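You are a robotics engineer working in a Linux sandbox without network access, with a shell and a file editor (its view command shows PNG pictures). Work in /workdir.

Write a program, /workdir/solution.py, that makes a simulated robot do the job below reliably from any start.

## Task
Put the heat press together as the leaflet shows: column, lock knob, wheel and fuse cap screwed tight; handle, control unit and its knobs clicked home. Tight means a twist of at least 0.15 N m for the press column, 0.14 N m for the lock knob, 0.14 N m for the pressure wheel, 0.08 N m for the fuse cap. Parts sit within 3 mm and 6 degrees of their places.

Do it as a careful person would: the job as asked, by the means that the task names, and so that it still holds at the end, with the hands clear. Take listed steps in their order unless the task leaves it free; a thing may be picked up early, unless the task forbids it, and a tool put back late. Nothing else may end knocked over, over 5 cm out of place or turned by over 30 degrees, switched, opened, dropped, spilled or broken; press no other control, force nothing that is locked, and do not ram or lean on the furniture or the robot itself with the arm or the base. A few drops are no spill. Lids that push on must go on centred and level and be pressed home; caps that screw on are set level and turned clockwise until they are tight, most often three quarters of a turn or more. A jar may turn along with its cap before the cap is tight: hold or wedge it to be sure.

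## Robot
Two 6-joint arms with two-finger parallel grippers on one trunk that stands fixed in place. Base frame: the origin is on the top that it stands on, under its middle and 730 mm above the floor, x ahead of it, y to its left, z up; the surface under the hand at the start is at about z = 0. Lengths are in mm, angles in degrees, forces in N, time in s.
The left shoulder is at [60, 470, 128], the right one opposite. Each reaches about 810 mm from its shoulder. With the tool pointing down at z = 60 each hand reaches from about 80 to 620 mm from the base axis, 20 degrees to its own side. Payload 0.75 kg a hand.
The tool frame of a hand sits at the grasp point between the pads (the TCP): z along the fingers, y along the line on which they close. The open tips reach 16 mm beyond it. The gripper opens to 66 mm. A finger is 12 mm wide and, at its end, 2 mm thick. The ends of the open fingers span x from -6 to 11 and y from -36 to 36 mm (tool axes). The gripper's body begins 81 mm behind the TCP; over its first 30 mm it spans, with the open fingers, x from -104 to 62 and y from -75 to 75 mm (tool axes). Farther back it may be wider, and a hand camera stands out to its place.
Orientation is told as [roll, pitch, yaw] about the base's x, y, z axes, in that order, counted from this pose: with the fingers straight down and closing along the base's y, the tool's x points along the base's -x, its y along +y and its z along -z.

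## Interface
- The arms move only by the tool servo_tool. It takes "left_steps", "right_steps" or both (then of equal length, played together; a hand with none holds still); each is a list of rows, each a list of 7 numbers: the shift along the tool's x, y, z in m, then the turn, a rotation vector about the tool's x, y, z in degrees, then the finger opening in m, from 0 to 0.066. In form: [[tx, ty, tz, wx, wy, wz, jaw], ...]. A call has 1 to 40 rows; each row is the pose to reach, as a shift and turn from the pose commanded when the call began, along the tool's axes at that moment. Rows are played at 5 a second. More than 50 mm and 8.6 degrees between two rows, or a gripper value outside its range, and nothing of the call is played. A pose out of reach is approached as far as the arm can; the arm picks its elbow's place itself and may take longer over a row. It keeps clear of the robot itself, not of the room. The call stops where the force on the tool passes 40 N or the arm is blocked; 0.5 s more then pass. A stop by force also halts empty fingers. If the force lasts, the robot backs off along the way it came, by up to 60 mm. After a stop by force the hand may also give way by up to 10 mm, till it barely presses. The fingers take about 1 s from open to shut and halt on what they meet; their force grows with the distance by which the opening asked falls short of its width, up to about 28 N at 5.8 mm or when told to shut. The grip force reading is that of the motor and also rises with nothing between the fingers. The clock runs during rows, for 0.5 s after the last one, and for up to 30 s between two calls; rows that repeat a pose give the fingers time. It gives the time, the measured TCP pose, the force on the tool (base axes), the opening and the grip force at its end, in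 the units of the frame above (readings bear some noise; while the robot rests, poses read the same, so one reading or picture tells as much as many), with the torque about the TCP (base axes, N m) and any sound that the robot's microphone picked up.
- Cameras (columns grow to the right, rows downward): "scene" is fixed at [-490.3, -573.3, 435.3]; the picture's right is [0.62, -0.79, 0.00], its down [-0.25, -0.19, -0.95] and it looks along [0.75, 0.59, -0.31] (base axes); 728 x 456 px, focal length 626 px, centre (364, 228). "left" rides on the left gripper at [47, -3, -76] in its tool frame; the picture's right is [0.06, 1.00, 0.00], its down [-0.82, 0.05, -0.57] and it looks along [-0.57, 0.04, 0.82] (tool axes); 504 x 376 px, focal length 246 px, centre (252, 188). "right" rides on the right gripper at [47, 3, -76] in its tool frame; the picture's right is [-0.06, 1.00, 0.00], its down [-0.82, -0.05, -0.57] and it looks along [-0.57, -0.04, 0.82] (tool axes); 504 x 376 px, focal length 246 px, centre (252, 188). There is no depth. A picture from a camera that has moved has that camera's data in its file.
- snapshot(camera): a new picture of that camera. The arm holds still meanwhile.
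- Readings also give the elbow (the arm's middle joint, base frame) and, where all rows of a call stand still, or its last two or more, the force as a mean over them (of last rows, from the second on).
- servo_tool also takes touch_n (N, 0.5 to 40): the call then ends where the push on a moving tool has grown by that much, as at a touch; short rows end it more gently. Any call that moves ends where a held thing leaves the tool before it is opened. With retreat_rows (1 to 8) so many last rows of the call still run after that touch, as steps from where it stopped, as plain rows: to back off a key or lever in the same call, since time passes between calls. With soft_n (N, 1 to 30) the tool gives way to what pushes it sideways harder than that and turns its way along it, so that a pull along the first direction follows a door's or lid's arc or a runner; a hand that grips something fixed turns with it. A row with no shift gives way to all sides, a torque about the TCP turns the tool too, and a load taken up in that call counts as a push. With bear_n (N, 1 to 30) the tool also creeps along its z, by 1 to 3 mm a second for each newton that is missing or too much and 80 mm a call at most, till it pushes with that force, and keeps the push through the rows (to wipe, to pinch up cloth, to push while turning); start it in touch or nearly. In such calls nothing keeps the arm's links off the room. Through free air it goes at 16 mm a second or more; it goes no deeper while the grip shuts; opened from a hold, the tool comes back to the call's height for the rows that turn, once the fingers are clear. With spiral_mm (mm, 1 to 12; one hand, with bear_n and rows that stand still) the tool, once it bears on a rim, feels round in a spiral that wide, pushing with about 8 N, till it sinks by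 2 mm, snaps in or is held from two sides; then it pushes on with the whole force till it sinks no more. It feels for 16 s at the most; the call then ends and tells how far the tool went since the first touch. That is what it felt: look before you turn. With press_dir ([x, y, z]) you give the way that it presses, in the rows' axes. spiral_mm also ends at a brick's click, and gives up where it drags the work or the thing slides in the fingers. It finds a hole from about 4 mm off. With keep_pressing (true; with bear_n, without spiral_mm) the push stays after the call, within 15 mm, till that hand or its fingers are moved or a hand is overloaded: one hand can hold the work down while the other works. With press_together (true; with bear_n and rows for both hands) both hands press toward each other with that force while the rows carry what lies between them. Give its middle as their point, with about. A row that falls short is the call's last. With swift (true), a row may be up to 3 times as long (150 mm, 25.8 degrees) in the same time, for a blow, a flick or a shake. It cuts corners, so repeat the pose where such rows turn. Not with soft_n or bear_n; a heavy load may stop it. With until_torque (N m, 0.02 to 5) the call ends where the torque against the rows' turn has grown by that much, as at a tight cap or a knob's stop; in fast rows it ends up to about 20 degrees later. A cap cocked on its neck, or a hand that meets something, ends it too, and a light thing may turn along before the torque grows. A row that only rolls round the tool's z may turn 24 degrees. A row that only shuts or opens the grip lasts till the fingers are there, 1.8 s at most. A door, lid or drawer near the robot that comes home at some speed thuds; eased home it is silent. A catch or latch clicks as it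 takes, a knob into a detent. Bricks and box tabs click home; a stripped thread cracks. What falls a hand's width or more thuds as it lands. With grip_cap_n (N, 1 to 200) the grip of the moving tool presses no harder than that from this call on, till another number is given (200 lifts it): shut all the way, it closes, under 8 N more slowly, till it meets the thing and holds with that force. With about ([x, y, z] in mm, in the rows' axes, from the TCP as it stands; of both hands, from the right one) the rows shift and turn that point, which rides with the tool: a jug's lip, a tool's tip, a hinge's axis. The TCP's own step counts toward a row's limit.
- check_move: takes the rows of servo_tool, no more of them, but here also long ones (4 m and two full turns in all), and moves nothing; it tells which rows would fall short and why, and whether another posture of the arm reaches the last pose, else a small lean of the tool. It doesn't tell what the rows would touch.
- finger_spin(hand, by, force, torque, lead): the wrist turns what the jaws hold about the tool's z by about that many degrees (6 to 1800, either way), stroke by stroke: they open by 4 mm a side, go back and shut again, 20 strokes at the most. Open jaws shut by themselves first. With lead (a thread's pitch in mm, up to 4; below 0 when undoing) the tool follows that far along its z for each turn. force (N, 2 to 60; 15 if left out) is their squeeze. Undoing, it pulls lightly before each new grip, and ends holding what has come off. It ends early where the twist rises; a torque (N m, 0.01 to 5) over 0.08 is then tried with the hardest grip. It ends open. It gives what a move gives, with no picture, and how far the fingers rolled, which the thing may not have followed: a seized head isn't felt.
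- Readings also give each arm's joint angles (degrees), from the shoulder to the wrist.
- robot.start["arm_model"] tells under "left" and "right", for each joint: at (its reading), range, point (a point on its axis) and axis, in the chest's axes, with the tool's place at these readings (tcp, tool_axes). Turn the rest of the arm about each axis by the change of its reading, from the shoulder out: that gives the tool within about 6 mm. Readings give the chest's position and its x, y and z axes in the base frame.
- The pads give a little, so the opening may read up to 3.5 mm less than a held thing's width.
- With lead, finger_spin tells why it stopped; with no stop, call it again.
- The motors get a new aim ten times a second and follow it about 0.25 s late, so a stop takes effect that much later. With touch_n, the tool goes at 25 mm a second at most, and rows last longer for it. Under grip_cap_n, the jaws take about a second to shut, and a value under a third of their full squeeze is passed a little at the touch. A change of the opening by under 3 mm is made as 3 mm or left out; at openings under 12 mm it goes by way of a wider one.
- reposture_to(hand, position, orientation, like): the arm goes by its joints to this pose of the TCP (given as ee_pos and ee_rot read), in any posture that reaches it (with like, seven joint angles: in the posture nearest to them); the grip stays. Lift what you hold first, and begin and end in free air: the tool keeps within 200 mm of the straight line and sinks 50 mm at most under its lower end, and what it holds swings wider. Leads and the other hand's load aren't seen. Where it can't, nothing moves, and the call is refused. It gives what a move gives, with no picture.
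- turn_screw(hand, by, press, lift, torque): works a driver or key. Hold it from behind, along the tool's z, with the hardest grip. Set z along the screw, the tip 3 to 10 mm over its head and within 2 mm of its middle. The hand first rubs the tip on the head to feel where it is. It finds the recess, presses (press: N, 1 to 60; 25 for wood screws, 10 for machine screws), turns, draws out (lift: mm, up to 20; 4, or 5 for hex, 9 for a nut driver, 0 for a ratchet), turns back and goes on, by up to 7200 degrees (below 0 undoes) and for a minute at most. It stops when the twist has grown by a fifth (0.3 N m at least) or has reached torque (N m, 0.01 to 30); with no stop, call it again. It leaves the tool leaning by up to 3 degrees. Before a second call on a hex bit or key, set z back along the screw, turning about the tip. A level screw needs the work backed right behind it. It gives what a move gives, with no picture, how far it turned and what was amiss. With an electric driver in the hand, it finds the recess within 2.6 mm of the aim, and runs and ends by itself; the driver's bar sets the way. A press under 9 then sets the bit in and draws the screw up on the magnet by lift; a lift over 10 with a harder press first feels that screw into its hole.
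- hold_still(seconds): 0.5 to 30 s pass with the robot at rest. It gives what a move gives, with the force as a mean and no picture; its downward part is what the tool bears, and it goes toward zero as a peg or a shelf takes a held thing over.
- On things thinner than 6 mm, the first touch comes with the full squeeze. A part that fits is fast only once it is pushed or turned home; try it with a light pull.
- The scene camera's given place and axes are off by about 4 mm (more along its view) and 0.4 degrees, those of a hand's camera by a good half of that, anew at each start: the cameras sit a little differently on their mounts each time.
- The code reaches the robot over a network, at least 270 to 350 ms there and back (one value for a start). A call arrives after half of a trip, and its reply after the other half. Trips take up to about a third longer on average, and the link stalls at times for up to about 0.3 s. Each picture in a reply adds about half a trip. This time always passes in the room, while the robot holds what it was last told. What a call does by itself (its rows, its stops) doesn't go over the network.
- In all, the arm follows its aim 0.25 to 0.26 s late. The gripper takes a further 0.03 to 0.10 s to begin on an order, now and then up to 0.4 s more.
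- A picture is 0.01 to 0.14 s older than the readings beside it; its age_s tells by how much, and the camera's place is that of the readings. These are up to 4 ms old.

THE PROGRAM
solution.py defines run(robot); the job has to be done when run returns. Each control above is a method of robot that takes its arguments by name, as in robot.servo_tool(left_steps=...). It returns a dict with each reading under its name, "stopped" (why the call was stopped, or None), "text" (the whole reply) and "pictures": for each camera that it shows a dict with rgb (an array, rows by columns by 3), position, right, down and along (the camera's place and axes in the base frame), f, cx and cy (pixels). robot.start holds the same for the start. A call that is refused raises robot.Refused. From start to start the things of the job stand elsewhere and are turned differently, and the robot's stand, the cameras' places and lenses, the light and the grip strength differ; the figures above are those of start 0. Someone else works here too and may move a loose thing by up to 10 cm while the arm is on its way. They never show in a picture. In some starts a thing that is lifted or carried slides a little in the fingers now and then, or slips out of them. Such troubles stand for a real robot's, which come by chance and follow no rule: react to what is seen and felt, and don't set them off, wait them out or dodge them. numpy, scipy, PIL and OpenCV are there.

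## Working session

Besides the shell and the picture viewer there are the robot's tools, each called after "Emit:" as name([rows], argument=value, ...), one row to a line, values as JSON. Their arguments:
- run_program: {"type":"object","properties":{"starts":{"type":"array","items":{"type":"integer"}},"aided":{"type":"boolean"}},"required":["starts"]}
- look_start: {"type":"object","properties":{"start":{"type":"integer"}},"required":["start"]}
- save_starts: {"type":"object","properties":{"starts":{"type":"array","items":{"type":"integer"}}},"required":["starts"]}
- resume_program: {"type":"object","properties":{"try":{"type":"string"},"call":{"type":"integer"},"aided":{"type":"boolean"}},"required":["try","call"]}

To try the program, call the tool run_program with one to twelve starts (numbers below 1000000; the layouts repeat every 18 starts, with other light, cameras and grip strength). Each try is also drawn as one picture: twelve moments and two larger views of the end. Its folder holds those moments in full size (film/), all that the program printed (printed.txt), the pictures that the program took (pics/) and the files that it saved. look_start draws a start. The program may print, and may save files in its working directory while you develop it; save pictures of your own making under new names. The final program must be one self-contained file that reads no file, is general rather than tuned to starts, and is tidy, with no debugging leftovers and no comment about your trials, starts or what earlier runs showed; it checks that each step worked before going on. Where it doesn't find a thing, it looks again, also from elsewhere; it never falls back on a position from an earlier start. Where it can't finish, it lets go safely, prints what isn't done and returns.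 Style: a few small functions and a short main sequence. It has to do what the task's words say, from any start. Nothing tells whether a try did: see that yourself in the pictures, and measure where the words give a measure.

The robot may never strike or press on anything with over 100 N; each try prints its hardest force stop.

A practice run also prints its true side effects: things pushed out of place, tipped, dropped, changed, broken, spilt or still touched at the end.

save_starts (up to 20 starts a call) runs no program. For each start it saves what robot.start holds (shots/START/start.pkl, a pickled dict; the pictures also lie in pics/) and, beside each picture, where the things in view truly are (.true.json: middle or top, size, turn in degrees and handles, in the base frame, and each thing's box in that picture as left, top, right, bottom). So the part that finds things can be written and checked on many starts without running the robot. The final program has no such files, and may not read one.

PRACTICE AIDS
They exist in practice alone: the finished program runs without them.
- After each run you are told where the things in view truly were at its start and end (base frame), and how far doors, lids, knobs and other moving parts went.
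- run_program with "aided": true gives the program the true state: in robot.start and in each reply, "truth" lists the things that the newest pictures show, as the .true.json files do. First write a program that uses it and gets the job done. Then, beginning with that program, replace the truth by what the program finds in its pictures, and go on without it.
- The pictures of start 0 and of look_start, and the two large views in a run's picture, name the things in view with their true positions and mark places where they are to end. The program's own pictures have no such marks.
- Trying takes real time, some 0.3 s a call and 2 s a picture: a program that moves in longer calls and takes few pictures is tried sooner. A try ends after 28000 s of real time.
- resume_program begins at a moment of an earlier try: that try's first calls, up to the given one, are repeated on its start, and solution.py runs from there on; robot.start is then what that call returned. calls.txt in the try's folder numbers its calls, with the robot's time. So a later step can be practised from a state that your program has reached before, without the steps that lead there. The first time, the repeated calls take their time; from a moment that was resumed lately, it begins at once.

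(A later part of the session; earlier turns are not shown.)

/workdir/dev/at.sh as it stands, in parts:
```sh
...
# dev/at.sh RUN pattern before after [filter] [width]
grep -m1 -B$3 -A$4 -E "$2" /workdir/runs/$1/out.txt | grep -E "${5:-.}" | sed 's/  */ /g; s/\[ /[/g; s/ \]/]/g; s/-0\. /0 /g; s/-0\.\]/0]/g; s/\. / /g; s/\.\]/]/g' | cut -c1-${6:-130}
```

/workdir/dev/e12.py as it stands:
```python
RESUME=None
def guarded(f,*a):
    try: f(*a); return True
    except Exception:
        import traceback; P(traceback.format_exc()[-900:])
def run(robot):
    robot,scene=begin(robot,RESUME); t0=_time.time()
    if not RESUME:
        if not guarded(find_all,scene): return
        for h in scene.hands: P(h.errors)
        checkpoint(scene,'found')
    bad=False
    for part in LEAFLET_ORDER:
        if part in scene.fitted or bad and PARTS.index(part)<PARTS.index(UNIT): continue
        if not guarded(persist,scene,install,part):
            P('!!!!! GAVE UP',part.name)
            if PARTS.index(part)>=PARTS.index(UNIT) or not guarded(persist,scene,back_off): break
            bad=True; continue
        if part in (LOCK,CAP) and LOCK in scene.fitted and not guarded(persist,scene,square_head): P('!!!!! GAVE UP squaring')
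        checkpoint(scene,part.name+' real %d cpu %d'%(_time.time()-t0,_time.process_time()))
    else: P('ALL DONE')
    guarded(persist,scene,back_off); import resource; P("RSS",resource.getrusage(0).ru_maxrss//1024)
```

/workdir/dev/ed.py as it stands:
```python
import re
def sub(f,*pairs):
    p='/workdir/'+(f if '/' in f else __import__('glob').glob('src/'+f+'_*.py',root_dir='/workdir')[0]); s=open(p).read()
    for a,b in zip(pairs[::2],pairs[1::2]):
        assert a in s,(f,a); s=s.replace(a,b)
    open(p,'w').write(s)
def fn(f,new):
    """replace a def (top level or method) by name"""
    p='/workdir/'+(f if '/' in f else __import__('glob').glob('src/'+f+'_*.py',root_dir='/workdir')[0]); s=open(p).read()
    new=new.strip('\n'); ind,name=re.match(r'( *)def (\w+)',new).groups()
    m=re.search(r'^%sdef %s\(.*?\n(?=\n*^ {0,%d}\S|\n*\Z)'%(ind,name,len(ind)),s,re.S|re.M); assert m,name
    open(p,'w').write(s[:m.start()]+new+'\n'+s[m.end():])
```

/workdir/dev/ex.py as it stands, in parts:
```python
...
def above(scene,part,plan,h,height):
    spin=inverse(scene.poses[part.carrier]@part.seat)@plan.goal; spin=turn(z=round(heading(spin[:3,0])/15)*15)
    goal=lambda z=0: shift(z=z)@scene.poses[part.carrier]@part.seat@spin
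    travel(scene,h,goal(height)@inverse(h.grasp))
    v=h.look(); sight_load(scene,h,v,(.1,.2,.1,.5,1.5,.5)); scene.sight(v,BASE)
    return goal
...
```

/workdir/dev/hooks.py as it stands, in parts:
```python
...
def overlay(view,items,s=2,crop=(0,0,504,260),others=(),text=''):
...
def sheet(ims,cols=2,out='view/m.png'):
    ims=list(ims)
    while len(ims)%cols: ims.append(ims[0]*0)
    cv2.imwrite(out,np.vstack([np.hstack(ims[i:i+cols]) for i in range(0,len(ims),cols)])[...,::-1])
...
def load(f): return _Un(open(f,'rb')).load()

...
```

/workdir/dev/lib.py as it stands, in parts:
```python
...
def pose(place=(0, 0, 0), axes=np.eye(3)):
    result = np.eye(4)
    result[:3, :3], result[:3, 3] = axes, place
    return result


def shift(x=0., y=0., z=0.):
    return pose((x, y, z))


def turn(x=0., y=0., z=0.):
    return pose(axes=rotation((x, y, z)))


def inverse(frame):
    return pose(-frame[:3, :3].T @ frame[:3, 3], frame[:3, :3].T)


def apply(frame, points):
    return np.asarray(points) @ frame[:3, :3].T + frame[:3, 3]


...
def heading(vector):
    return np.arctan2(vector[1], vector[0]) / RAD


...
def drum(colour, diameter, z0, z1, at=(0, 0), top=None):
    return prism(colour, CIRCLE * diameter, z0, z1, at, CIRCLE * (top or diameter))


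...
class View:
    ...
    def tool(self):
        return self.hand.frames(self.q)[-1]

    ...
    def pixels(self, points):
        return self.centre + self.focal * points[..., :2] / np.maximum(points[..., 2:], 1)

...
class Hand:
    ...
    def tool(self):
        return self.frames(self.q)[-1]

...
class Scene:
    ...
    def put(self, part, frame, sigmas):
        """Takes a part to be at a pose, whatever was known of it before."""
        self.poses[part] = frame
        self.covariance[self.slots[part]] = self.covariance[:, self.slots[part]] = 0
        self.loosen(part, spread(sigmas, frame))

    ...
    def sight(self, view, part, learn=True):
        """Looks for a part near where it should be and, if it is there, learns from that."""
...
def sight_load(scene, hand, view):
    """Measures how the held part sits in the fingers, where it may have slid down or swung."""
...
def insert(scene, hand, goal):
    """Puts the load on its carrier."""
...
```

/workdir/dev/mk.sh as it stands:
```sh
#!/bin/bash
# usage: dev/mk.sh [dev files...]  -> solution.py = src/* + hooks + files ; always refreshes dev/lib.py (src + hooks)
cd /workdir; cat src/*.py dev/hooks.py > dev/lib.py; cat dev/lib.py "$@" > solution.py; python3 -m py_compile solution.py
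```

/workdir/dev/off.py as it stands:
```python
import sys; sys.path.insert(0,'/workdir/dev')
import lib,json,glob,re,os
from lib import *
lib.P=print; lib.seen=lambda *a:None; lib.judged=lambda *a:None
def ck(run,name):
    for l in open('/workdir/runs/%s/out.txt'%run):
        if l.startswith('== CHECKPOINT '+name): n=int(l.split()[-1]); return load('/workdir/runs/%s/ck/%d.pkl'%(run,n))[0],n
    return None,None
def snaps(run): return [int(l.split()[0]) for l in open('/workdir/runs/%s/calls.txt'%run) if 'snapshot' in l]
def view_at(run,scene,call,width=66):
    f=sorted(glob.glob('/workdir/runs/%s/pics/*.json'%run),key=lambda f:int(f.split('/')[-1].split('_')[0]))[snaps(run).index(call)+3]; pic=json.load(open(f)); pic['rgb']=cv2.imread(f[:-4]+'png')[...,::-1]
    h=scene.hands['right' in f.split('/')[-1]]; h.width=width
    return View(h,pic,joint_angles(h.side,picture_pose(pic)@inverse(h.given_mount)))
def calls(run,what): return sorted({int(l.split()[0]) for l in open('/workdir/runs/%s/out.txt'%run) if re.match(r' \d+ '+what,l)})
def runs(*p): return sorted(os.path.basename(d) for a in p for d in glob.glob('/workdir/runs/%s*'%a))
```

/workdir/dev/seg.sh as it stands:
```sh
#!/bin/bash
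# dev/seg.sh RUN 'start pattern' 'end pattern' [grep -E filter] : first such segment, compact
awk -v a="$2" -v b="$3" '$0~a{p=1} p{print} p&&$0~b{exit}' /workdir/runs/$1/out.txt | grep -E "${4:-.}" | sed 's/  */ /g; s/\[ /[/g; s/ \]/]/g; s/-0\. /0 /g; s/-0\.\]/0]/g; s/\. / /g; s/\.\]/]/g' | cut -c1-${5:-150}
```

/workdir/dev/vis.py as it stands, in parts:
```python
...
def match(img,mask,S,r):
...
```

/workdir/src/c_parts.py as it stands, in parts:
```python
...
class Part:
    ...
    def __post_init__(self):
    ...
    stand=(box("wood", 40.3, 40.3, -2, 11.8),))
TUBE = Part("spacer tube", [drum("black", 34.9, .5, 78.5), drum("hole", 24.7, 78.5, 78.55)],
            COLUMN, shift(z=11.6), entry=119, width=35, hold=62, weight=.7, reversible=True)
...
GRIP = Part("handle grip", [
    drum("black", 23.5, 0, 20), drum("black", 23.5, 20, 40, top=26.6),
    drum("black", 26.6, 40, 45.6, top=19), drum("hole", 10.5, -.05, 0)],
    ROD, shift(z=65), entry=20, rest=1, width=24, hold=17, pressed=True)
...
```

```bash
cd /workdir && cat > dev/pushes.py <<'E'
import sys,re,glob
# dev/pushes.py 'part regex' RUNS : compact push log per attempt
for d in sorted(sum((glob.glob('/workdir/runs/%s*'%a) for a in sys.argv[2:]),[])):
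    on=False;o='';k=0
    for l in open(d+'/out.txt'):
        if l.startswith('#####'):
            on=bool(re.match('##### (%s) (left|right)'%sys.argv[1],l)) and l.split()[-1]=='True'
            if on: o+=' #%s/%s'%(l.split()[1],l.split()[-2])
        elif not on: continue
        elif l.startswith('   push'):
            v=[float(x) for x in re.findall(r'-?\d+\.?\d*',l)]; o+=(' |' if v[0]==4 else '')+' %.1f'%-v[6]+('(%.0f)'%(v[4]**2+v[5]**2)**.5 if v[4]**2+v[5]**2>2 else '')
        elif l.startswith('   press '): o+=' PRESS'+l.split()[-1]
        elif l.startswith('   home'): o+=' =%s %.0f'%('Y' if 'True' in l else 'N',float(l.split()[-1]))
        elif 'peck' in l: o+=' p'+l.split()[4]
        elif 'snap' in l and 'heard' in l: o+=' SNAP'
        elif 'stopped' in l: o+=' STOP'
    print(d.split('/')[-1].replace('_start',':'),o[:420])
E
python3 dev/pushes.py fuse 030 031 032 033 034; grep -h -A0 "fuse" runs/034_start26/printed.txt | head -3; ls runs/034_start26/film
```

```text
030:0 
030:4 
030:8 
031:1 
031:14 
031:17  #fuse/60 #fuse/0 p0.3 | 0.4 1.6 3.7 7.2 | -0.0 1.9(2) 2.2(2) 2.8(2) 4.2(2) 6.1 | -0.1 0.3 0.8 2.4 4.4 6.3 | 0.1 2.0 3.1 4.2 5.8 | 0.0 0.0 0.0 0.2 0.3 0.4 STOP -0.4
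031:2 
032:10 
032:19 
032:20  #fuse/40 p4.9 p-1.1 | 2.0 4.5(4) 6.0(5)
032:32 
032:35 
032:4 
033:19 
033:35 
034:18  #fuse/30 p3.2 p1.1 PRESS0 | 0.0 1.4 3.2(2) | 0.2 0.4 1.2 5.2 | 0.1 0.9 1.2 5.5 | -0.0 1.1 2.2 4.6 | 0.1 0.7 3.1 | 0.2 1.1 1.2 1.3 1.2 1.2 =Y -0
034:19  #fuse/30 p-0.7 PRESS0 | 0.1 0.8 2.4(1) 3.9(2) | -0.0 0.1 0.5 2.9 5.2(2) | -0.0 0.3 0.8 3.5 | 0.1 0.4 1.9 3.4 | 0.0 0.7 0.9 2.1 2.8 6.3 | 0.1 0.3 0.7 0.7 0.7 0.7 =Y 0
034:21  #fuse/20 p0.7 PRESS0 | 0.4 2.8(4) | 2.8 4.6 | 1.9 5.0(2) | 2.5 7.3(3) =Y -1
034:23 
034:25  #fuse/0 p0.4 PRESS0 | 1.5(1) 2.9(2) | 0.7 0.8 1.1 2.8(2) | 0.1 0.2 0.3 2.2 2.4(2) 3.9(3) | 0.2 0.6 1.3 1.4 1.7 2.7 3.5 | 0.5 0.6 2.1 2.8 3.3 | 0.2 2.1 3.7 | 0.2 1.0 2.6 2.8 3.6 | 0.1 0.9 1.0 1.3 1.4 1.4 =Y -0
034:26  #fuse/10 p-0.6 PRESS10 | 0.3(2) 1.9(3) | 0.2 0.4(2) 0.7(3) | 0.4 0.5(2) 0.5(2) 0.9(3) 1.0(3) 1.1(3) | 0.2 0.2 0.2 0.3 0.4 0.5 STOP 0.5(4) | 0.3 0.3 0.6(2) 0.7(2) 0.8(2) 0.9(2) STOP -0.8(3) | -0.0 0.3 0.4 0.4 0.6 0.7(1) STOP -0.8(2) | -0.0 0.2(1) 0.2(1) 0.3(2) 0.4(2) STOP -0.9(2) | 0.1 0.7(2) 0.8(2) 0.9(2) 1.0(3) | 0.2 0.4(1) 0.5(1) 0.6(2) 0.8(2) 1.0(2) STOP 0.2(3) | 0.1 0.2 0.2 0.3 0.4 0.6 STOP -0.1 =N 17 PRESS10 | 
034:29  #fuse/30 p1.7 PRESS10 | 0.3 2.0(5) | 3.6(2) | 2.4(1) 5.7(4) | 5.8(3) | -0.0 0.2 5.9(4) =Y -6
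034:35  #fuse/0 p1.3 PRESS0 | 0.1 1.5 3.9 | 0.1 0.3 1.3(2) 1.6(2) 2.8(3) | 0.1 0.2 0.4 1.4 1.6 2.0 4.3(2) | 0.3 0.4 0.6 0.8 2.0 4.3 | -0.0 0.1 0.1 0.9 1.7 3.4 | 0.1 0.2 0.3 1.4 1.7 3.0 | -0.0 0.0 0.1 1.6 2.4 3.4 | -0.1 0.1 0.2 1.1 1.3 2.1 | -0.0 0.2 0.4 0.5 0.6 0.6 =Y 1
00_0s.png
01_55s.png
02_163s.png
03_258s.png
04_410s.png
05_630s.png
06_963s.png
07_1198s.png
08_1476s.png
09_1822s.png
10_2254s.png
11_2650s.png
```

```bash
cd /workdir
python3 dev/pushes.py 'handle rod|handle grip|control unit|time knob|heat knob' 034 | sed -E 's/( p[0-9.]+){4,}/ pNN/g' | cut -c1-400; dev/seg.sh 034_start29 '##### heat knob' 'peck 3' . 120
```

```text
034:18  #control/30 p5.3 p5.4 p-0.0 | 0.5 0.4(2) 0.5(2) 0.7(2) 1.0(2) 1.4(3) 3.2(5) PRESS0 | 0.1 0.5 SNAP 1.1 =Y 1 #time/30 p-0.4 | 0.2 0.4 0.8(2) SNAP 2.7(3) #heat/20 p0.2 | 0.1 0.2 0.5 2.6(3) 4.4(4) PRESS0 | 0.0 0.1 SNAP 1.3 =Y 1
034:19  #handle/50 p0.0 SNAP | 1.4 #handle/60 pNN #control/40 p0.1 | -0.2 -0.3 -0.1 0.0 STOP -0.5 PRESS0 | 0.1 0.3 0.3 SNAP 0.7 =Y 1 #time/40 p0.2 SNAP | 1.1 #heat/10 p-0.8 | 0.1 0.3 0.3 0.3 0.5(1) SNAP 1.6
034:21  #control/10 p0.5 | 0.5 0.8 0.8 1.0 SNAP 2.4 #time/10 p-1.0 | 0.4 0.8 0.9 SNAP 1.8 #heat/10 p-0.5 | 0.0 0.2 0.3 0.9 2.0(2) SNAP 4.2(2)
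034:23  #control/10 pNN #control/10 pNN #control/10 pNN #control/10 pNN #control/10 pNN
034:25  #control/0 p6.0 p0.1 | -0.3 -0.2 -0.2 -0.2 SNAP 1.0 #time/0 p-0.4 | 0.3 0.4 0.4 0.4 0.7 3.9(2) 5.6(3) PRESS0 | 0.1 0.2 0.2 SNAP 1.1 =Y -0 #heat/10 p-0.6 | 0.3 SNAP 1.3
034:26  #handle/50 p-1.0 | 0.3(2) SNAP 1.4(2) #handle/50 #handle/60 p0.6 | 0.2 0.4(3) SNAP 1.2(3) #control/0 p0.4 | 0.1 0.1 0.1 SNAP 1.4
034:29  #control/20 p5.4 p1.0 | 0.7(1) 0.9 0.9 SNAP 2.7 #time/20 p0.3 | 1.2 1.2 2.2(2) 5.3(5) PRESS10 | 0.1 0.8(2) 0.8(2) 0.8(3) 0.8(3) SNAP 0.7(3) =Y 1 #heat/10 pNN #heat/20 p-1.2 | 0.3 0.3 0.5 0.9 2.5(2) 4.7(4) PRESS20 | 0.2(2) 0.7(3) 0.8(3) 0.9(3) 1.5(6) =N 1 PRESS20 | 0.0 0.7(4) 0.8(4) 0.8(4) STOP -0.8(3) =N 1 PRESS20 | -0.0 0.7(2) 0.9(3) 1.0(3) 1.2(3) 1.8(5) SNAP =Y 1
034:35  #handle/30 p-0.2 SNAP | 1.7 #handle/60 p18.8 p-0.2 | 0.2 0.2(2) 0.5(2) SNAP 1.6(3) #control/10 pNN STOP STOP #control/0 p6.9 p0.7 | 0.4 0.6 0.7 0.8 SNAP 1.8(1) #time/40 p-0.3 SNAP | 1.5 #heat/20 p-0.0 | 0.4 0.5 0.8 3.1(3) SNAP 5.7(4)
##### heat knob right cost 99 lean 10 True
 499 see heat knob q0.95 n39 d[-0.3 0 0.5 0.1 -0.1 0.3] err [-8.9 -1.5 -0.2] tilt 0/1.4
 503 see heat knob q0.86 n49 d[-0.4 0 0.5 0.3 -0.2 0.4] err [-8.9 -1.5 -0.1] tilt 0/1.1
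 at grasp [0.57 -0.05 0.58 0.74 0.68 0.61]
 width 24.3
 506 load heat knob q0.25 n54 d[-0.1 -0.3 0 0 0.5 0] err [-7.4 -0.7 0.6] tilt 5/2.5
 508 load heat knob q0.09 n34 d[0 -0.1 0 0 -0.1 0] err [-7.5 -1.7 9.2] tilt 8/0.4
 508 see base q0.87 n174 d[0.1 0.8 0 -0.1 0 0.1] err [-8.4 -2.1 -0.5] tilt 0/0.1
 508 see control unit q0.83 n135 d[-0.4 -0.1 0.5 0.1 0 0] err [-8.5 -2.6 -0.6] tilt 0/0.1
 dipped to 8.7/3.0 [0.47 0.35 8.72]
 peck 0 stuck at 8.7 [0.48 0.35 9.72] [7.3 7.5 19.7]
 514 load heat knob q0.06 n35 d[0 0 0 0 0 0] err [-7.7 -2.5 9] tilt 6/0.2
 514 see base q0.86 n227 d[-0.2 -0.2 0.1 0 -0.1 0.1] err [-8.4 -2.1 -0.5] tilt 0/0.1
 514 see control unit q0.85 n111 d[-0.4 0.1 0.4 0 -0.1 0] err [-8.5 -2.7 -0.6] tilt 0/0.1
 settle 1.6 0.5 0.6 0.7 0.6 0.6 0.5 0.9
 dipped to 8.6/2.7 [0.45 0.37 8.58]
 peck 1 stuck at 8.6 [0.02 -0.03 9.58] [-13.1 -13.3 8.5]
 529 load heat knob q0.09 n34 d[0 0 0 0 0 0] err [-7.2 -1.8 9.2] tilt 3/0.5
 529 see base q0.87 n222 d[0 0.2 0 0 0 0.1] err [-8.4 -2.1 -0.5] tilt 0/0.1
 529 see control unit q0.83 n131 d[-0.1 0 0.4 0.1 0 0] err [-8.4 -2.7 -0.6] tilt 0/0.1
 dipped to 9.2/2.6 [0.77 -0.22 9.24]
 peck 2 stuck at 9.2 [0.85 0.63 10.24] [-9.4 -11.8 8]
 534 load heat knob q0.06 n35 d[0 0 0 0 0 0] err [-7.3 -1.4 9.1] tilt 6/0.6
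 534 see base q0.87 n232 d[0.1 0 0 0 0 0] err [-8.4 -2.1 -0.5] tilt 0/0.1
 534 see control unit q0.82 n119 d[-0.3 -0.1 0.3 0.1 -0.1 0] err [-8.4 -2.7 -0.6] tilt 0/0.1
 settle 1.6 1.3 0.5 0.6 0.6 0.5 0.5 0.5
 dipped to 9.1/3.2 [-0.36 0.78 9.06]
 peck 3 stuck at 9.1 [0.28 -0.04 10.05] [-14.4 -15.4 6.4]
```

```bash
cd /workdir && dev/seg.sh 034_start19 'CHECKPOINT handle rod' 'GAVE' 'locate|####|TROUBLE|load|peck [0-3]|at grasp|width|see handle rod|heard|risk' 140 | awk '!/load|see handle rod/ || c++<9' | head -40
```

```text
 799 locate handle grip: 0.51 s0.82 q0.62 (84 -58) L112 | 0.45 s0.82 q0.54 (84 -58) L-68 | 0.22 s0.35 q0.63 (83 -58) L114
!!!!! TROUBLE 799 neither hand can take the handle grip to its place
 806 locate handle grip: 0.52 s0.84 q0.62 (84 -58) L-68 | 0.52 s0.84 q0.62 (84 -58) L112 | 0.22 s0.35 q0.63 (84 -58) L112
##### handle grip right cost 108 lean 60 True
 at grasp [0.69 0.72 0.49 -0.17 -0.05 0.06]
 width 25.0
 815 load handle grip q0.42 n85 d[0.2 0.4 0.1 0.1 -0.9 0] err [1.9 0.5 0.6] tilt 87/88.5
 817 load handle grip q0.53 n82 d[0.2 0.5 0.1 0.2 -0.9 0] err [1.9 2.4 1.9] tilt 174/0.8
 817 see handle rod q0.85 n33 d[0.3 0.1 -0.4 0 0 0] err [2.1 1.6 0.3] tilt 0/0.0
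 peck 0 stuck at 20.7 [0.86 1.92 21.74] [-5.5 -10.2 6.9]
 834 load handle grip q0.54 n80 d[0.2 0.4 0 0 -0.9 0] err [1.2 2.6 1.2] tilt 176/2.3
 834 see handle rod q0.81 n46 d[0.4 0.1 -0.5 0.1 0 0] err [1.1 0.6 0.3] tilt 0/0.1
 peck 1 stuck at 20.8 [-0.17 1.11 21.8] [-4.7 -10 6]
 843 load handle grip q0.51 n78 d[0.2 0.2 0 -0.2 -0.7 -0.1] err [0.9 2.7 1.5] tilt 174/1.3
 843 see handle rod q0.88 n47 d[1.6 0 -2.1 0.1 0 0] err [1.1 0.6 0.3] tilt 0/0.1
 peck 2 stuck at 20.7 [-0.04 1.26 21.75] [-2.4 -6.9 8.2]
 857 load handle grip q0.51 n76 d[0 0 0 -0.2 -0.2 -0.1] err [1 2.4 1.9] tilt 174/2.4
 857 see handle rod q0.88 n50 d[0.4 0 -0.2 0.2 0 0] err [1.2 0.6 0.3] tilt 0/0.2
 peck 3 stuck at 20.8 [2.15 2.12 21.81] [-8.9 -13.6 4.9]
!!!!! TROUBLE 928 the handle grip does not go into its place
 943 locate handle grip: 0.51 s0.84 q0.61 (82 -56) L104 | 0.50 s0.84 q0.59 (82 -56) L-76 | 0.20 s0.35 q0.58 (83 -59) L-74
!!!!! TROUBLE 943 neither hand can take the handle grip to its place
 950 locate handle grip: 0.53 s0.84 q0.63 (82 -56) L104 | 0.45 s0.84 q0.54 (82 -56) L-76 | 0.22 s0.35 q0.64 (83 -56) L106
!!!!! TROUBLE 950 neither hand can take the handle grip to its place
 957 locate handle grip: 0.49 s0.84 q0.58 (82 -56) L104 | 0.46 s0.84 q0.54 (82 -56) L-76 | 0.21 s0.35 q0.59 (83 -56) L107
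!!!!! TROUBLE 957 neither hand can take the handle grip to its place
```

```bash
cd /workdir && dev/seg.sh 034_start23 'CHECKPOINT press column' 'GAVE' 'locate|####|TROUBLE|load|peck [0-2]|at grasp|width|heard|risk|stopped|reach' 150 | awk '!/load/ || c++<5' | head -36
```

```text
 174 locate spacer tube: 0.79 s1.03 q0.77 (142 370) U0 | 0.25 s0.35 q0.71 (141 369) U-1 | 0.08 s0.32 q0.26 (368 124) L160
##### spacer tube left cost 66 lean 30 True
 [178 servo_tool t=463.7] left hand out of reach, approached as far as the arm can: row 3 (row 3: the arm would meet the robot's body; short by 3.0 mm
!!!!! TROUBLE 179 the fingers do not get down round the spacer tube
 186 locate spacer tube: 0.81 s1.04 q0.78 (142 370) U0 | 0.25 s0.35 q0.72 (142 368) U-2 | 0.08 s0.32 q0.26 (348 130) L160
##### spacer tube left cost 67 lean 30 True
 [191 servo_tool t=503.5] left hand out of reach, approached as far as the arm can: row 4 (row 4: the arm would meet the robot's body; short by 3.0 mm
!!!!! TROUBLE 192 the fingers do not get down round the spacer tube
 199 locate spacer tube: 0.82 s1.08 q0.76 (142 370) U0 | 0.25 s0.35 q0.70 (142 369) U-0 | 0.10 s0.31 q0.32 (238 170) L160
##### spacer tube left cost 72 lean 20 True
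 at grasp [0.63 -0.23 -0.81 -0.2 0.62 0.08]
 width 33.6
 209 load spacer tube q0.18 n124 d[-0.9 -0.2 0 0.1 0.9 0] err [-2.3 4.1 -1.3] tilt 1/0.8
 211 load spacer tube q0.51 n142 d[0.6 0.1 0 -0.1 -0.6 0] err [-0.3 4.7 -2] tilt 0/1.1
 peck 0 stuck at 103.7 [0.45 -1.28 103.65] [9.1 -18.5 7.9]
 222 load spacer tube q0.45 n142 d[0.1 0.1 0 0 -0.1 0] err [0.2 4 -1.8] tilt 3/1.1
 peck 1 stuck at 66.5 [0.66 -2.26 66.47] [1.5 -5.2 16.1]
 240 load spacer tube q0.56 n133 d[-3.2 0.4 -17.8 -0.4 3.7 0.1] err [1.3 2 -19.5] tilt 1/5.4
 peck 2 stuck at 51.6 [-0.86 -1.27 51.61] [4.9 -12.8 12.7]
 258 load spacer tube q0.06 n131 d[0.2 -0.3 0 0 -0.1 0] err [-0.7 4.4 -20.3] tilt 1/1.3
 [321 servo_tool t=769.2] stopped in row 4 (left hand): the force on the tool passed its limit at 40 N (the readings are from after the stop); the com
 [323 servo_tool t=771.8] stopped in row 4 (left hand): the force on the tool passed its limit at 40 N (the readings are from after the stop); the com
 [325 servo_tool t=774.8] stopped in row 5 (left hand): the force on the tool passed its limit at 40 N (the readings are from after the stop); the com
!!!!! TROUBLE 329 the spacer tube does not go into its place
 travel risk 4442.0725 0.0
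 341 locate spacer tube: 0.89 s1.16 q0.77 (132 366) U0 | 0.20 s0.35 q0.58 (140 368) U-45 | 0.09 s0.31 q0.29 (236 170) L160
##### spacer tube left cost 73 lean 30 True
!!!!! TROUBLE 343 the spacer tube is not where it was
 350 locate spacer tube: 0.89 s1.16 q0.76 (132 366) U0 | 0.25 s0.35 q0.72 (132 365) U-2 | 0.08 s0.32 q0.25 (368 124) L160
##### spacer tube left cost 73 lean 30 True
!!!!! TROUBLE 352 the spacer tube is not where it was
```

```bash
cd /workdir && o=runs/034_start23/o; p=runs/034_start19/o; python3 dev/mont.py $o/0209_load_tube.jpg $o/0240_load_tube.jpg $o/0343_see_tube.jpg $p/0806_see_grip.jpg $(ls $p/08{08,1[0-4]}_see_grip.jpg 2>/dev/null | head -1) $p/0817_load_grip.jpg -c 3 --crop 130,0,630,400
```

```text
(no output)
```

View /workdir/view/m.png

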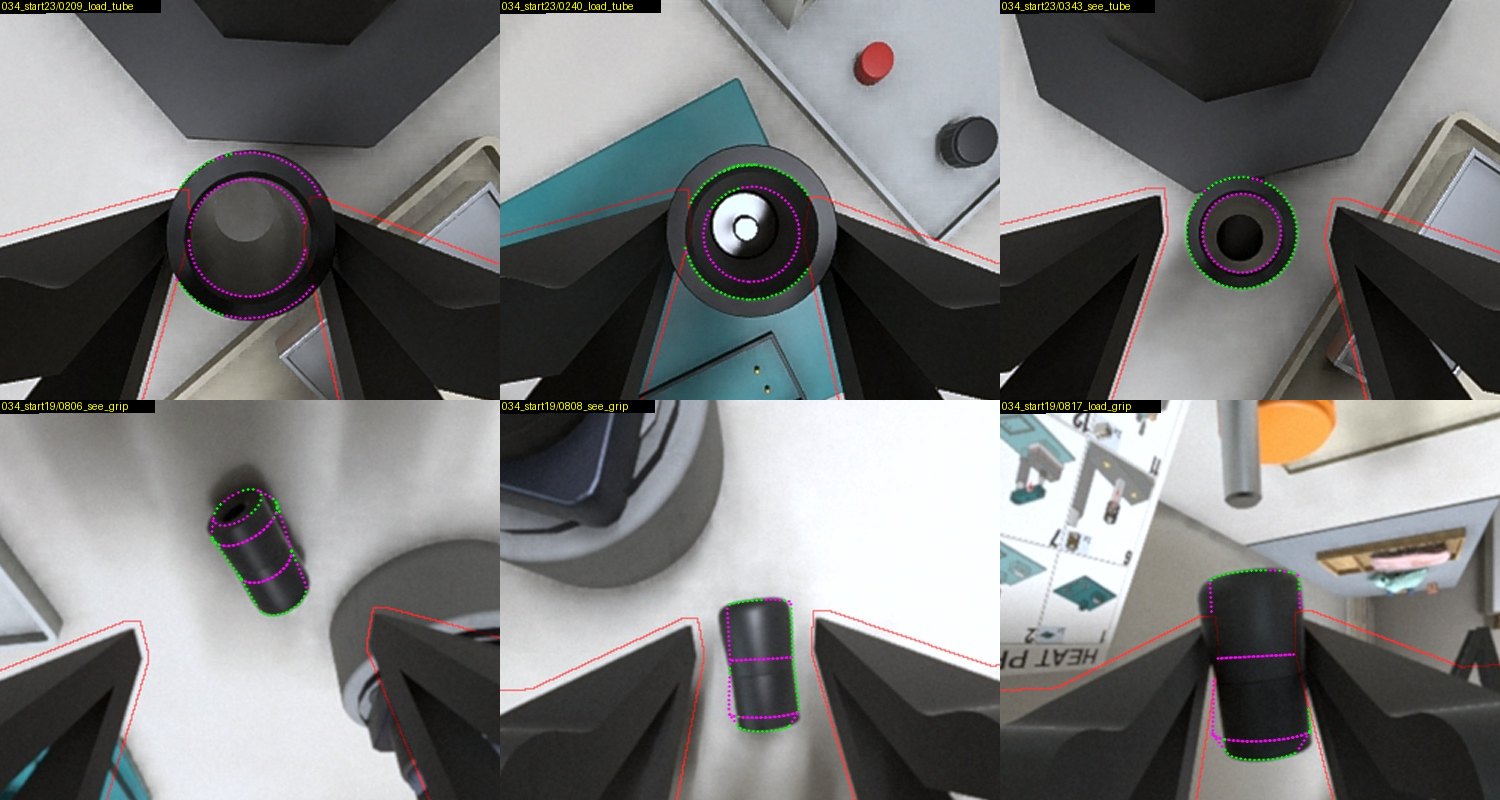

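```bash
cd /workdir && python3 - <<'E'
import sys; sys.path.insert(0,'dev')
from ed import *
sub('c','''[drum("black", 34.9, .5, 78.5), drum("hole", 24.7, 78.5, 78.55)]''','''[drum("black", 34.9, .5, 78.5)]''')
E
dev/mk.sh dev/e12.py; grep -h "locate handle grip" runs/03[1-4]*/out.txt | grep -vE "^ (4|5)[0-9] " | cut -d: -f2 | cut -c1-70 | head -20; cat > /tmp/b.py <<'E'
import sys; sys.path.insert(0,'/workdir/dev')
from off import *
ims=[]
def crop(v,T,s=4,w=60,shape=GRIP.shape):
    u=v.pixels(apply(inverse(v.camera)@T,GRIP.top/2)); x,y=int(np.clip(u[0],w,504-w)),int(np.clip(u[1],w,376-w))
    v.image=255*(np.clip(v.image,0,255)/255)**.7
    return overlay(v,[(shape,T)],s,(x-w,y-w,x+w,y+w))
for run in ('034_start26','034_start35'):
    c=calls(run,'load handle grip')[0]; sc=load('runs/%s/ck/%d.pkl'%(run,c-1))[0]; v=view_at(run,sc,c,24); sight_load(sc,v.hand,v); ims.append(crop(v,v.tool@v.hand.grasp,3,80))
    c=[k for k in calls(run,'see handle grip') if k<c][-1]; sc=load('runs/%s/ck/%d.pkl'%(run,c-1))[0]; v=view_at(run,sc,c,34); r=sc.sight(v,GRIP); ims.append(crop(v,r.pose,3,80))
run='034_start19'; S=snaps(run)
for c in (S[S.index(806)-1],806):
  for flip in (0,180):
    sc=load('runs/%s/ck/%d.pkl'%(run,807))[0]; v=view_at(run,sc,c); T=sc.poses[GRIP]; m=apply(T,GRIP.top/2)
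    sc.put(GRIP,pose(m)@turn(z=flip)@pose(-m)@T,(3,3,.4,.2,.2,4)); r=sc.sight(v,GRIP,False); print(c,flip,r.quality,r.count); ims.append(crop(v,r.pose,4,60))
sheet(ims,4)
E
python3 /tmp/b.py
```

```text
 0.47 s0.75 q0.63 (42 -214) L168 | 0.43 s0.75 q0.58 (42 -214) L-12 | 0
 0.65 s0.85 q0.77 (242 -298) L168 | 0.41 s0.85 q0.48 (242 -298) L-12 |
 0.53 s0.83 q0.64 (268 -306) L104 | 0.39 s0.83 q0.48 (268 -306) L-76 |
 0.51 s0.82 q0.62 (84 -58) L112 | 0.45 s0.82 q0.54 (84 -58) L-68 | 0.2
 0.52 s0.84 q0.62 (84 -58) L-68 | 0.52 s0.84 q0.62 (84 -58) L112 | 0.2
 0.51 s0.84 q0.61 (82 -56) L104 | 0.50 s0.84 q0.59 (82 -56) L-76 | 0.2
 0.53 s0.84 q0.63 (82 -56) L104 | 0.45 s0.84 q0.54 (82 -56) L-76 | 0.2
 0.49 s0.84 q0.58 (82 -56) L104 | 0.46 s0.84 q0.54 (82 -56) L-76 | 0.2
 0.20 s0.59 q0.34 (252 -70) U0 | 0.13 s0.52 q0.24 (296 -252) L112 | 0.
 0.20 s0.46 q0.44 (256 -68) U0 | 0.18 s0.52 q0.34 (308 -248) L-132 | 0
 0.26 s0.78 q0.33 (250 -56) U0 | 0.25 s0.43 q0.59 (264 -68) L-92 | 0.2
 0.15 s0.35 q0.44 (263 -69) L-91 | 0.14 s0.46 q0.30 (284 -54) L-4 | 0.
 0.20 s0.36 q0.57 (262 -72) L-92 | 0.19 s0.56 q0.33 (308 -248) L-132 |
 0.23 s0.35 q0.65 (263 -71) L-86 | 0.17 s0.49 q0.35 (258 -62) U0 | 0.1
 0.22 s0.35 q0.63 (262 -72) L-86 | 0.14 s0.37 q0.39 (290 -56) L176 | 0
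 0.69 s0.87 q0.80 (240 -298) L168 | 0.44 s0.87 q0.51 (240 -298) L-12 |
804 0 0.6341463414634146 81
804 180 0.5591397849462365 92
806 0 0.6486486486486487 73
806 180 0.8783783783783784 73
```

View /workdir/view/m.png

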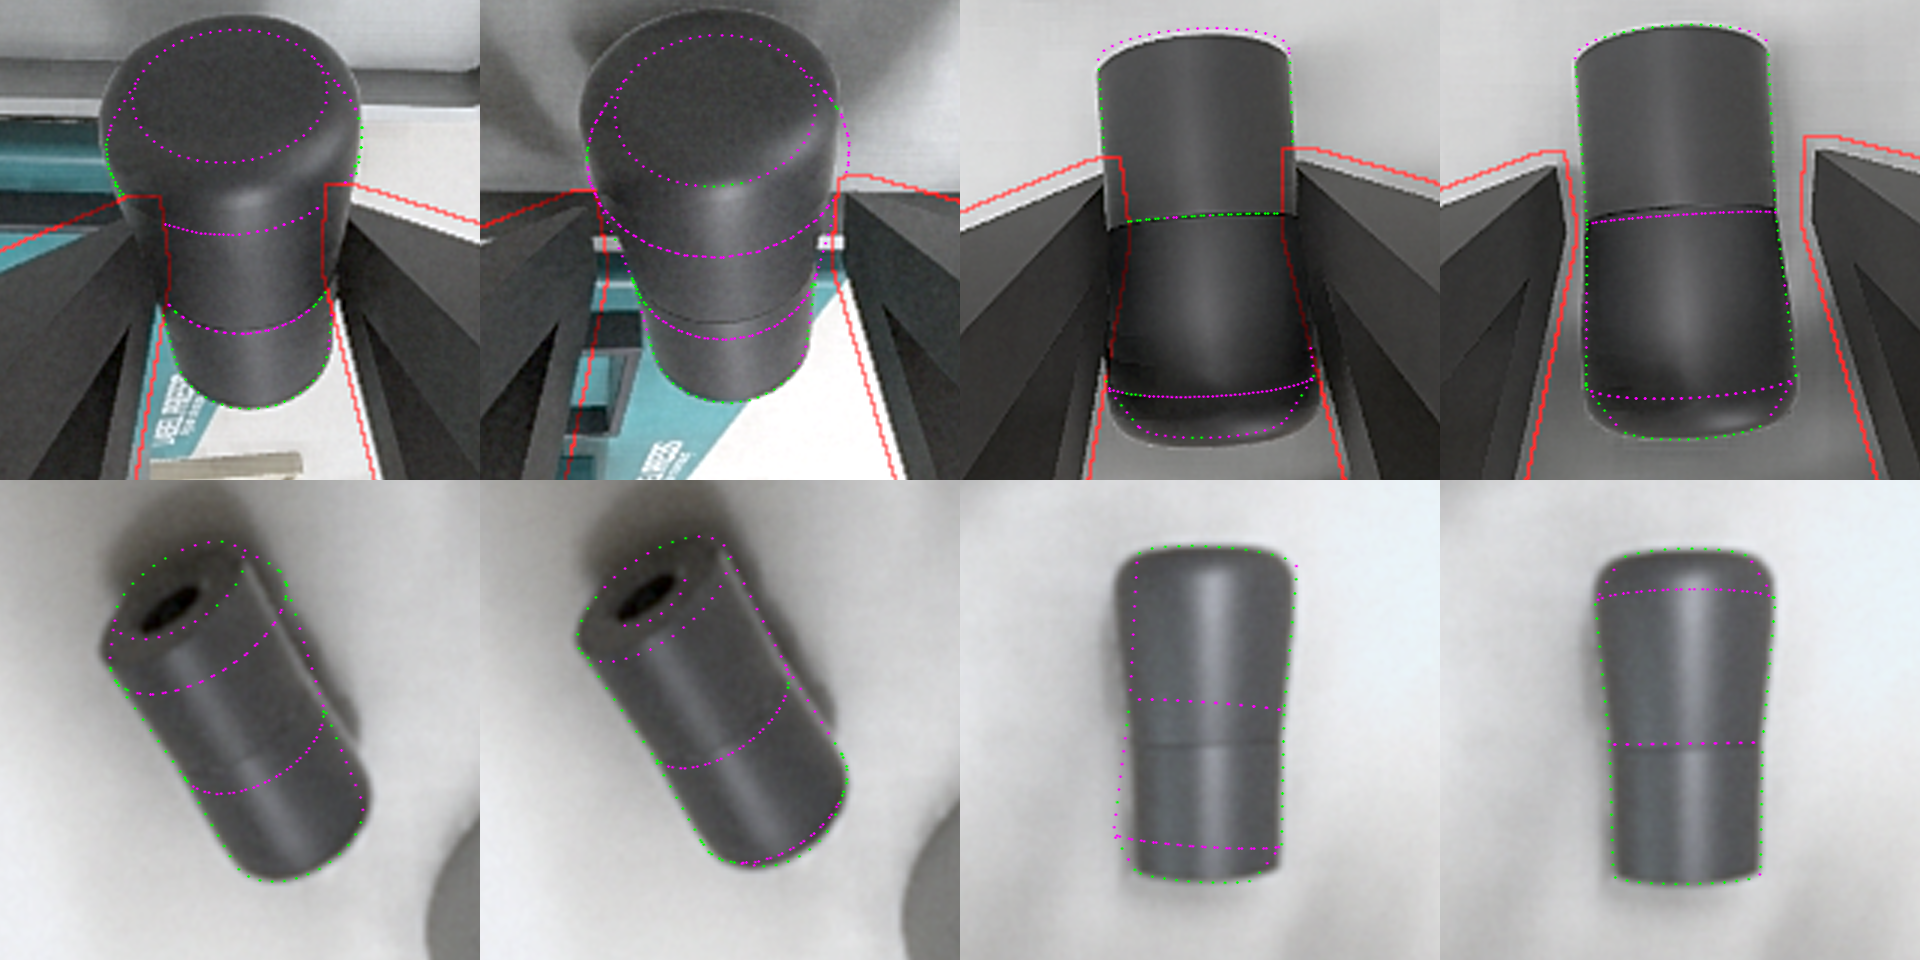

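```bash
cd /workdir && python3 - <<'E'
import json,glob
for s in (0,1,5,8):
    for f in glob.glob('shots/%d/pics/*.true.json'%s):
        d=json.load(open(f)); d=d if isinstance(d,list) else d.get('things',d)
        t=[t for t in d if t['name']=='handle grip']
        if t: print({k:t[0][k] for k in('centre','size','tilt','foot_top_z')}); break
E
cat > /tmp/b.py <<'E'
import sys; sys.path.insert(0,'/workdir/dev')
from off import *
from scipy.optimize import least_squares
D=[]
for run,flipped in (('034_start19',1),('034_start26',0),('034_start35',0)):
    S=snaps(run); L=[c for c in calls(run,'locate handle grip') if c>60]; ld=calls(run,'load handle grip')[0]
    last=[c for c in L if c<ld][-1]
    sc=load('runs/%s/ck/%d.pkl'%(run,S[S.index(last)+1]-1))[0]; T=sc.poses[GRIP]; m=apply(T,GRIP.top/2)
    if flipped: T=pose(m)@turn(z=180)@pose(-m)@T
    yaw=heading(T[:3,2])
    for c in S[S.index(L[0] if flipped else last)-1:S.index(ld)]:
        D.append((run,c,view_at(run,sc,c,66 if c<=last else 34),sc,pose((m[0],m[1],m[2]-13.3))@turn(z=yaw)))
def shape(p):
    d0,z1,d1,z2,d2,z3,d3,z4,d4,h=p
    return [drum("black",d0,0,z1,top=d1),drum("black",d1,z1,z2,top=d2),drum("black",d2,z2,z3,top=d3),drum("black",d3,z3,z4,top=d4),drum("hole",h,-.05,0)]
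def test(sh,tilt,show=False):
    GRIP.shape=sh; GRIP.__post_init__(); A=turn(y=90-tilt)@pose(-GRIP.top/2); A=shift(z=-apply(A,GRIP.corners)[:,2].min())@A; Q=[]
    for run,c,v,sc,T in D:
        q=[]
        for f in (0,180):
            sc.put(GRIP,T@turn(z=f)@A,(3,3,.4,.2,.2,4)); q.append(sc.sight(v,GRIP,False).quality)
        Q.append(q)
    Q=np.array(Q)
    if show: print(Q.T)
    return Q.mean(0)
print([c for _,c,*_ in D]); print(test(GRIP.shape,0,1))
p=np.array([23.7,20,23.7,39,27,43.5,25.5,45.7,19,9.5]); best=test(shape(p),3,1)[0]
for it in range(2):
  for k,st in ((0,.4),(2,.4),(4,.5),(6,.8),(7,.4),(8,1.5),(9,.8),(3,1.5)):
    for s in (1,-1):
        r=p.copy(); r[k]+=s*st; q=test(shape(r),3)[0]
        if q>best+.003: best,p=q,r; break
print(p,test(shape(p),3,1),test(shape(p),0),test(shape(p),1.5))
E
time python3 /tmp/b.py
```

```text
{'centre': [115.0, -136.0, 13.0], 'size': [27.0, 27.0, 46.0], 'tilt': 86, 'foot_top_z': [-7.0, 32.0]}
{'centre': [83.0, -60.0, 13.0], 'size': [27.0, 27.0, 46.0], 'tilt': 87, 'foot_top_z': [-7.0, 32.0]}
{'centre': [165.0, -360.0, 13.0], 'size': [27.0, 27.0, 46.0], 'tilt': 88, 'foot_top_z': [-2.0, 27.0]}
{'centre': [216.0, -100.0, 18.0], 'size': [27.0, 27.0, 46.0], 'tilt': 88, 'foot_top_z': [4.0, 32.0]}
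[797, 799, 804, 806, 808, 812, 847, 849, 851, 856, 824, 826, 829, 835]
[[0.61 0.88 0.55 0.88 0.88 0.8  0.75 0.68 0.51 0.35 0.92 0.92 0.88 0.74]
 [0.62 0.73 0.66 0.65 0.63 0.55 0.46 0.38 0.59 0.41 0.65 0.45 0.62 0.54]]
[0.74 0.57]
[[0.73 0.95 0.74 0.97 0.98 0.97 0.7  0.47 0.28 0.43 0.96 0.99 0.96 0.96]
 [0.66 0.7  0.63 0.61 0.61 0.56 0.44 0.58 0.55 0.49 0.68 0.53 0.64 0.41]]
[[0.76 0.96 0.76 0.99 0.99 0.94 0.74 0.57 0.46 0.49 0.97 0.99 0.99 0.88]
 [0.73 0.69 0.75 0.7  0.64 0.6  0.51 0.52 0.57 0.52 0.66 0.54 0.64 0.57]]
[24.1 20.  23.7 39.  26.5 43.5 26.3 45.7 20.5  9.5] [0.82 0.62] [0.8  0.59] [0.82 0.6 ]
real	0m50.139s
user	0m50.382s
sys	0m2.543s
```

```bash
cd /workdir && python3 - <<'E'
import sys; sys.path.insert(0,'dev')
from ed import *
sub('c','''    drum("black", 23.5, 0, 20), drum("black", 23.5, 20, 40, top=26.6),
    drum("black", 26.6, 40, 45.6, top=19), drum("hole", 10.5, -.05, 0)],''','''    drum("black", 23.9, 0, 20), drum("black", 23.9, 20, 39, top=26.7), drum("black", 26.7, 39, 43.5, top=26.1),
    drum("black", 26.1, 43.5, 45.7, top=20.5), drum("hole", 9.5, -.05, 0)],''')
E
cat dev/e14.py; cut -c1-420 runs/035_start18/out.txt | grep -m3 -E "check_move"; grep -h "robot's body" runs/034_start{18,29}/out.txt | cut -c1-330 | head -3
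```

```text
def run(robot):
    raw=robot; robot,scene=begin(robot); h=scene.hands[0]; rng=np.random.default_rng(0); log=[]
    park(scene,h.other)
    def check(tools):
        back=inverse(joint_frames(h.side,h.command)[-1]); tw=[to_twist(back@T) for T in tools]
        try: r=raw.check_move(left_steps=[np.r_[t[:3]/1000,t[3:],.066].tolist() for t in tw])['text']
        except raw.Refused as e: r='REFUSED '+str(e)
        log.append((np.array(tools),r))
    def T(j1,r,z,spin,lean): return pose(SHOULDER['left']*(1,1,0))@turn(z=-j1)@shift(r,0,z)@turn(z=spin)@turn(y=-lean)@TOOL_DOWN
    for spin0 in range(-150,151,30):
        swing(scene,h,T(30,380,230,spin0,0))
        for k in range(50):
            j1,z,lean,spin=rng.uniform(-10,100),rng.choice([10,10,30,60,100,150,220]),rng.choice([0,0,0,rng.uniform(-50,50),rng.uniform(-50,50)]),spin0+rng.uniform(-15,15)
            if k<35: check([T(j1,r,z,spin,lean) for r in np.arange(300,20,-8)])
            else:
                r=rng.uniform(280,560); check([T(j,r,z,spin,lean) for j in np.arange(55,100,1.5)])
    _pk.dump(log,open('self.pkl','wb'))
   [298 servo_tool t=693.7] left hand out of reach, approached as far as the arm can: row 21 (row 21: the arm would meet the robot's body; short by 19.0 mm and 0.0 degrees)
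   [305 servo_tool t=711.7] left hand out of reach, approached as far as the arm can: row 17 (row 17: the arm would meet the robot's body; short by 21.0 mm and 0.0 degrees)
   [312 servo_tool t=733.2] left hand out of reach, approached as far as the arm can: row 17 (row 17: the arm would meet the robot's body; short by 17.0 mm and 0.0 degrees)cut: runs/035_start18/out.txt: No such file or directory
```

```bash
cd /workdir && python3 - <<'E'
import pickle,collections,re
L=pickle.load(open('runs/035_start18/self.pkl','rb'))
c=collections.Counter()
for T,t in L:
    for m in re.findall(r'row \d+: ([^;)]*)',t): c[re.sub(r'[\d.]+','N',m)]+=1
print(c)
print(L[0][1][:700]); print([t for T,t in L if 'body' not in t][0][:400])
E
grep -B3 -m2 "robot's body" runs/034_start29/out.txt | cut -c1-250;  grep -E "lower platen|left tray|tray" runs/034_start29/out.txt | head -3 | cut -c1-150
```

```text
Counter({"the arm would meet the robot's body": 434, 'joint N at its end (N is at the shoulder': 5, 'the arm is stretched': 3, "the arm can't take that pose from this posture": 2, 'joint N, N at its end (N is at the shoulder': 1})
left hand would fall short: row 20, 21, 22, 23, 24, 25, 26, 27, 28, 29, 30, 31, 32, 33, 34, 35 (row 20: the arm would meet the robot's body; short by 10.0 mm and 0.0 degrees; no clear posture reaches the last pose from here)
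every row is in reach
 211 see lower platen q0.93 n319 d[ 0.8  0.6 -1.2  0.1 -0.  -0.1] err [-7.   0.8  0.5] tilt 0/0.2
##### lower platen left cost 70 lean 0 True
 213 see lower platen q0.91 n323 d[ 0.6 -0.5  0.4 -0.   0.2 -0. ] err [-7.1  0.9  0.5] tilt 0/0.1
   [214 servo_tool t=532.1] left hand out of reach, approached as far as the arm can: row 3 (row 3: the arm would meet the robot's body; short by 4.0 mm and 0.0 degrees)
   settle 1.2 0.3
   [217 servo_tool t=536.5] left hand out of reach, approached as far as the arm can: row 3 (row 3: the arm would meet the robot's body; short by 4.0 mm and 0.0 degrees)
 49 locate tray: 0.35 s0.63 q0.56 (340 -250) U0 | 0.32 s0.59 q0.54 (330 348) U178 | 0.18 s0.41 q0.44 (300 318) U88
 49 see tray q0.56 n338 d[ 0.  -5.  -0.6  0.2  0.1 -0.1]
 49 see tray q0.61 n404 d[ 2.9  0.1 -4.2  0.1 -0.  -0.1]
```

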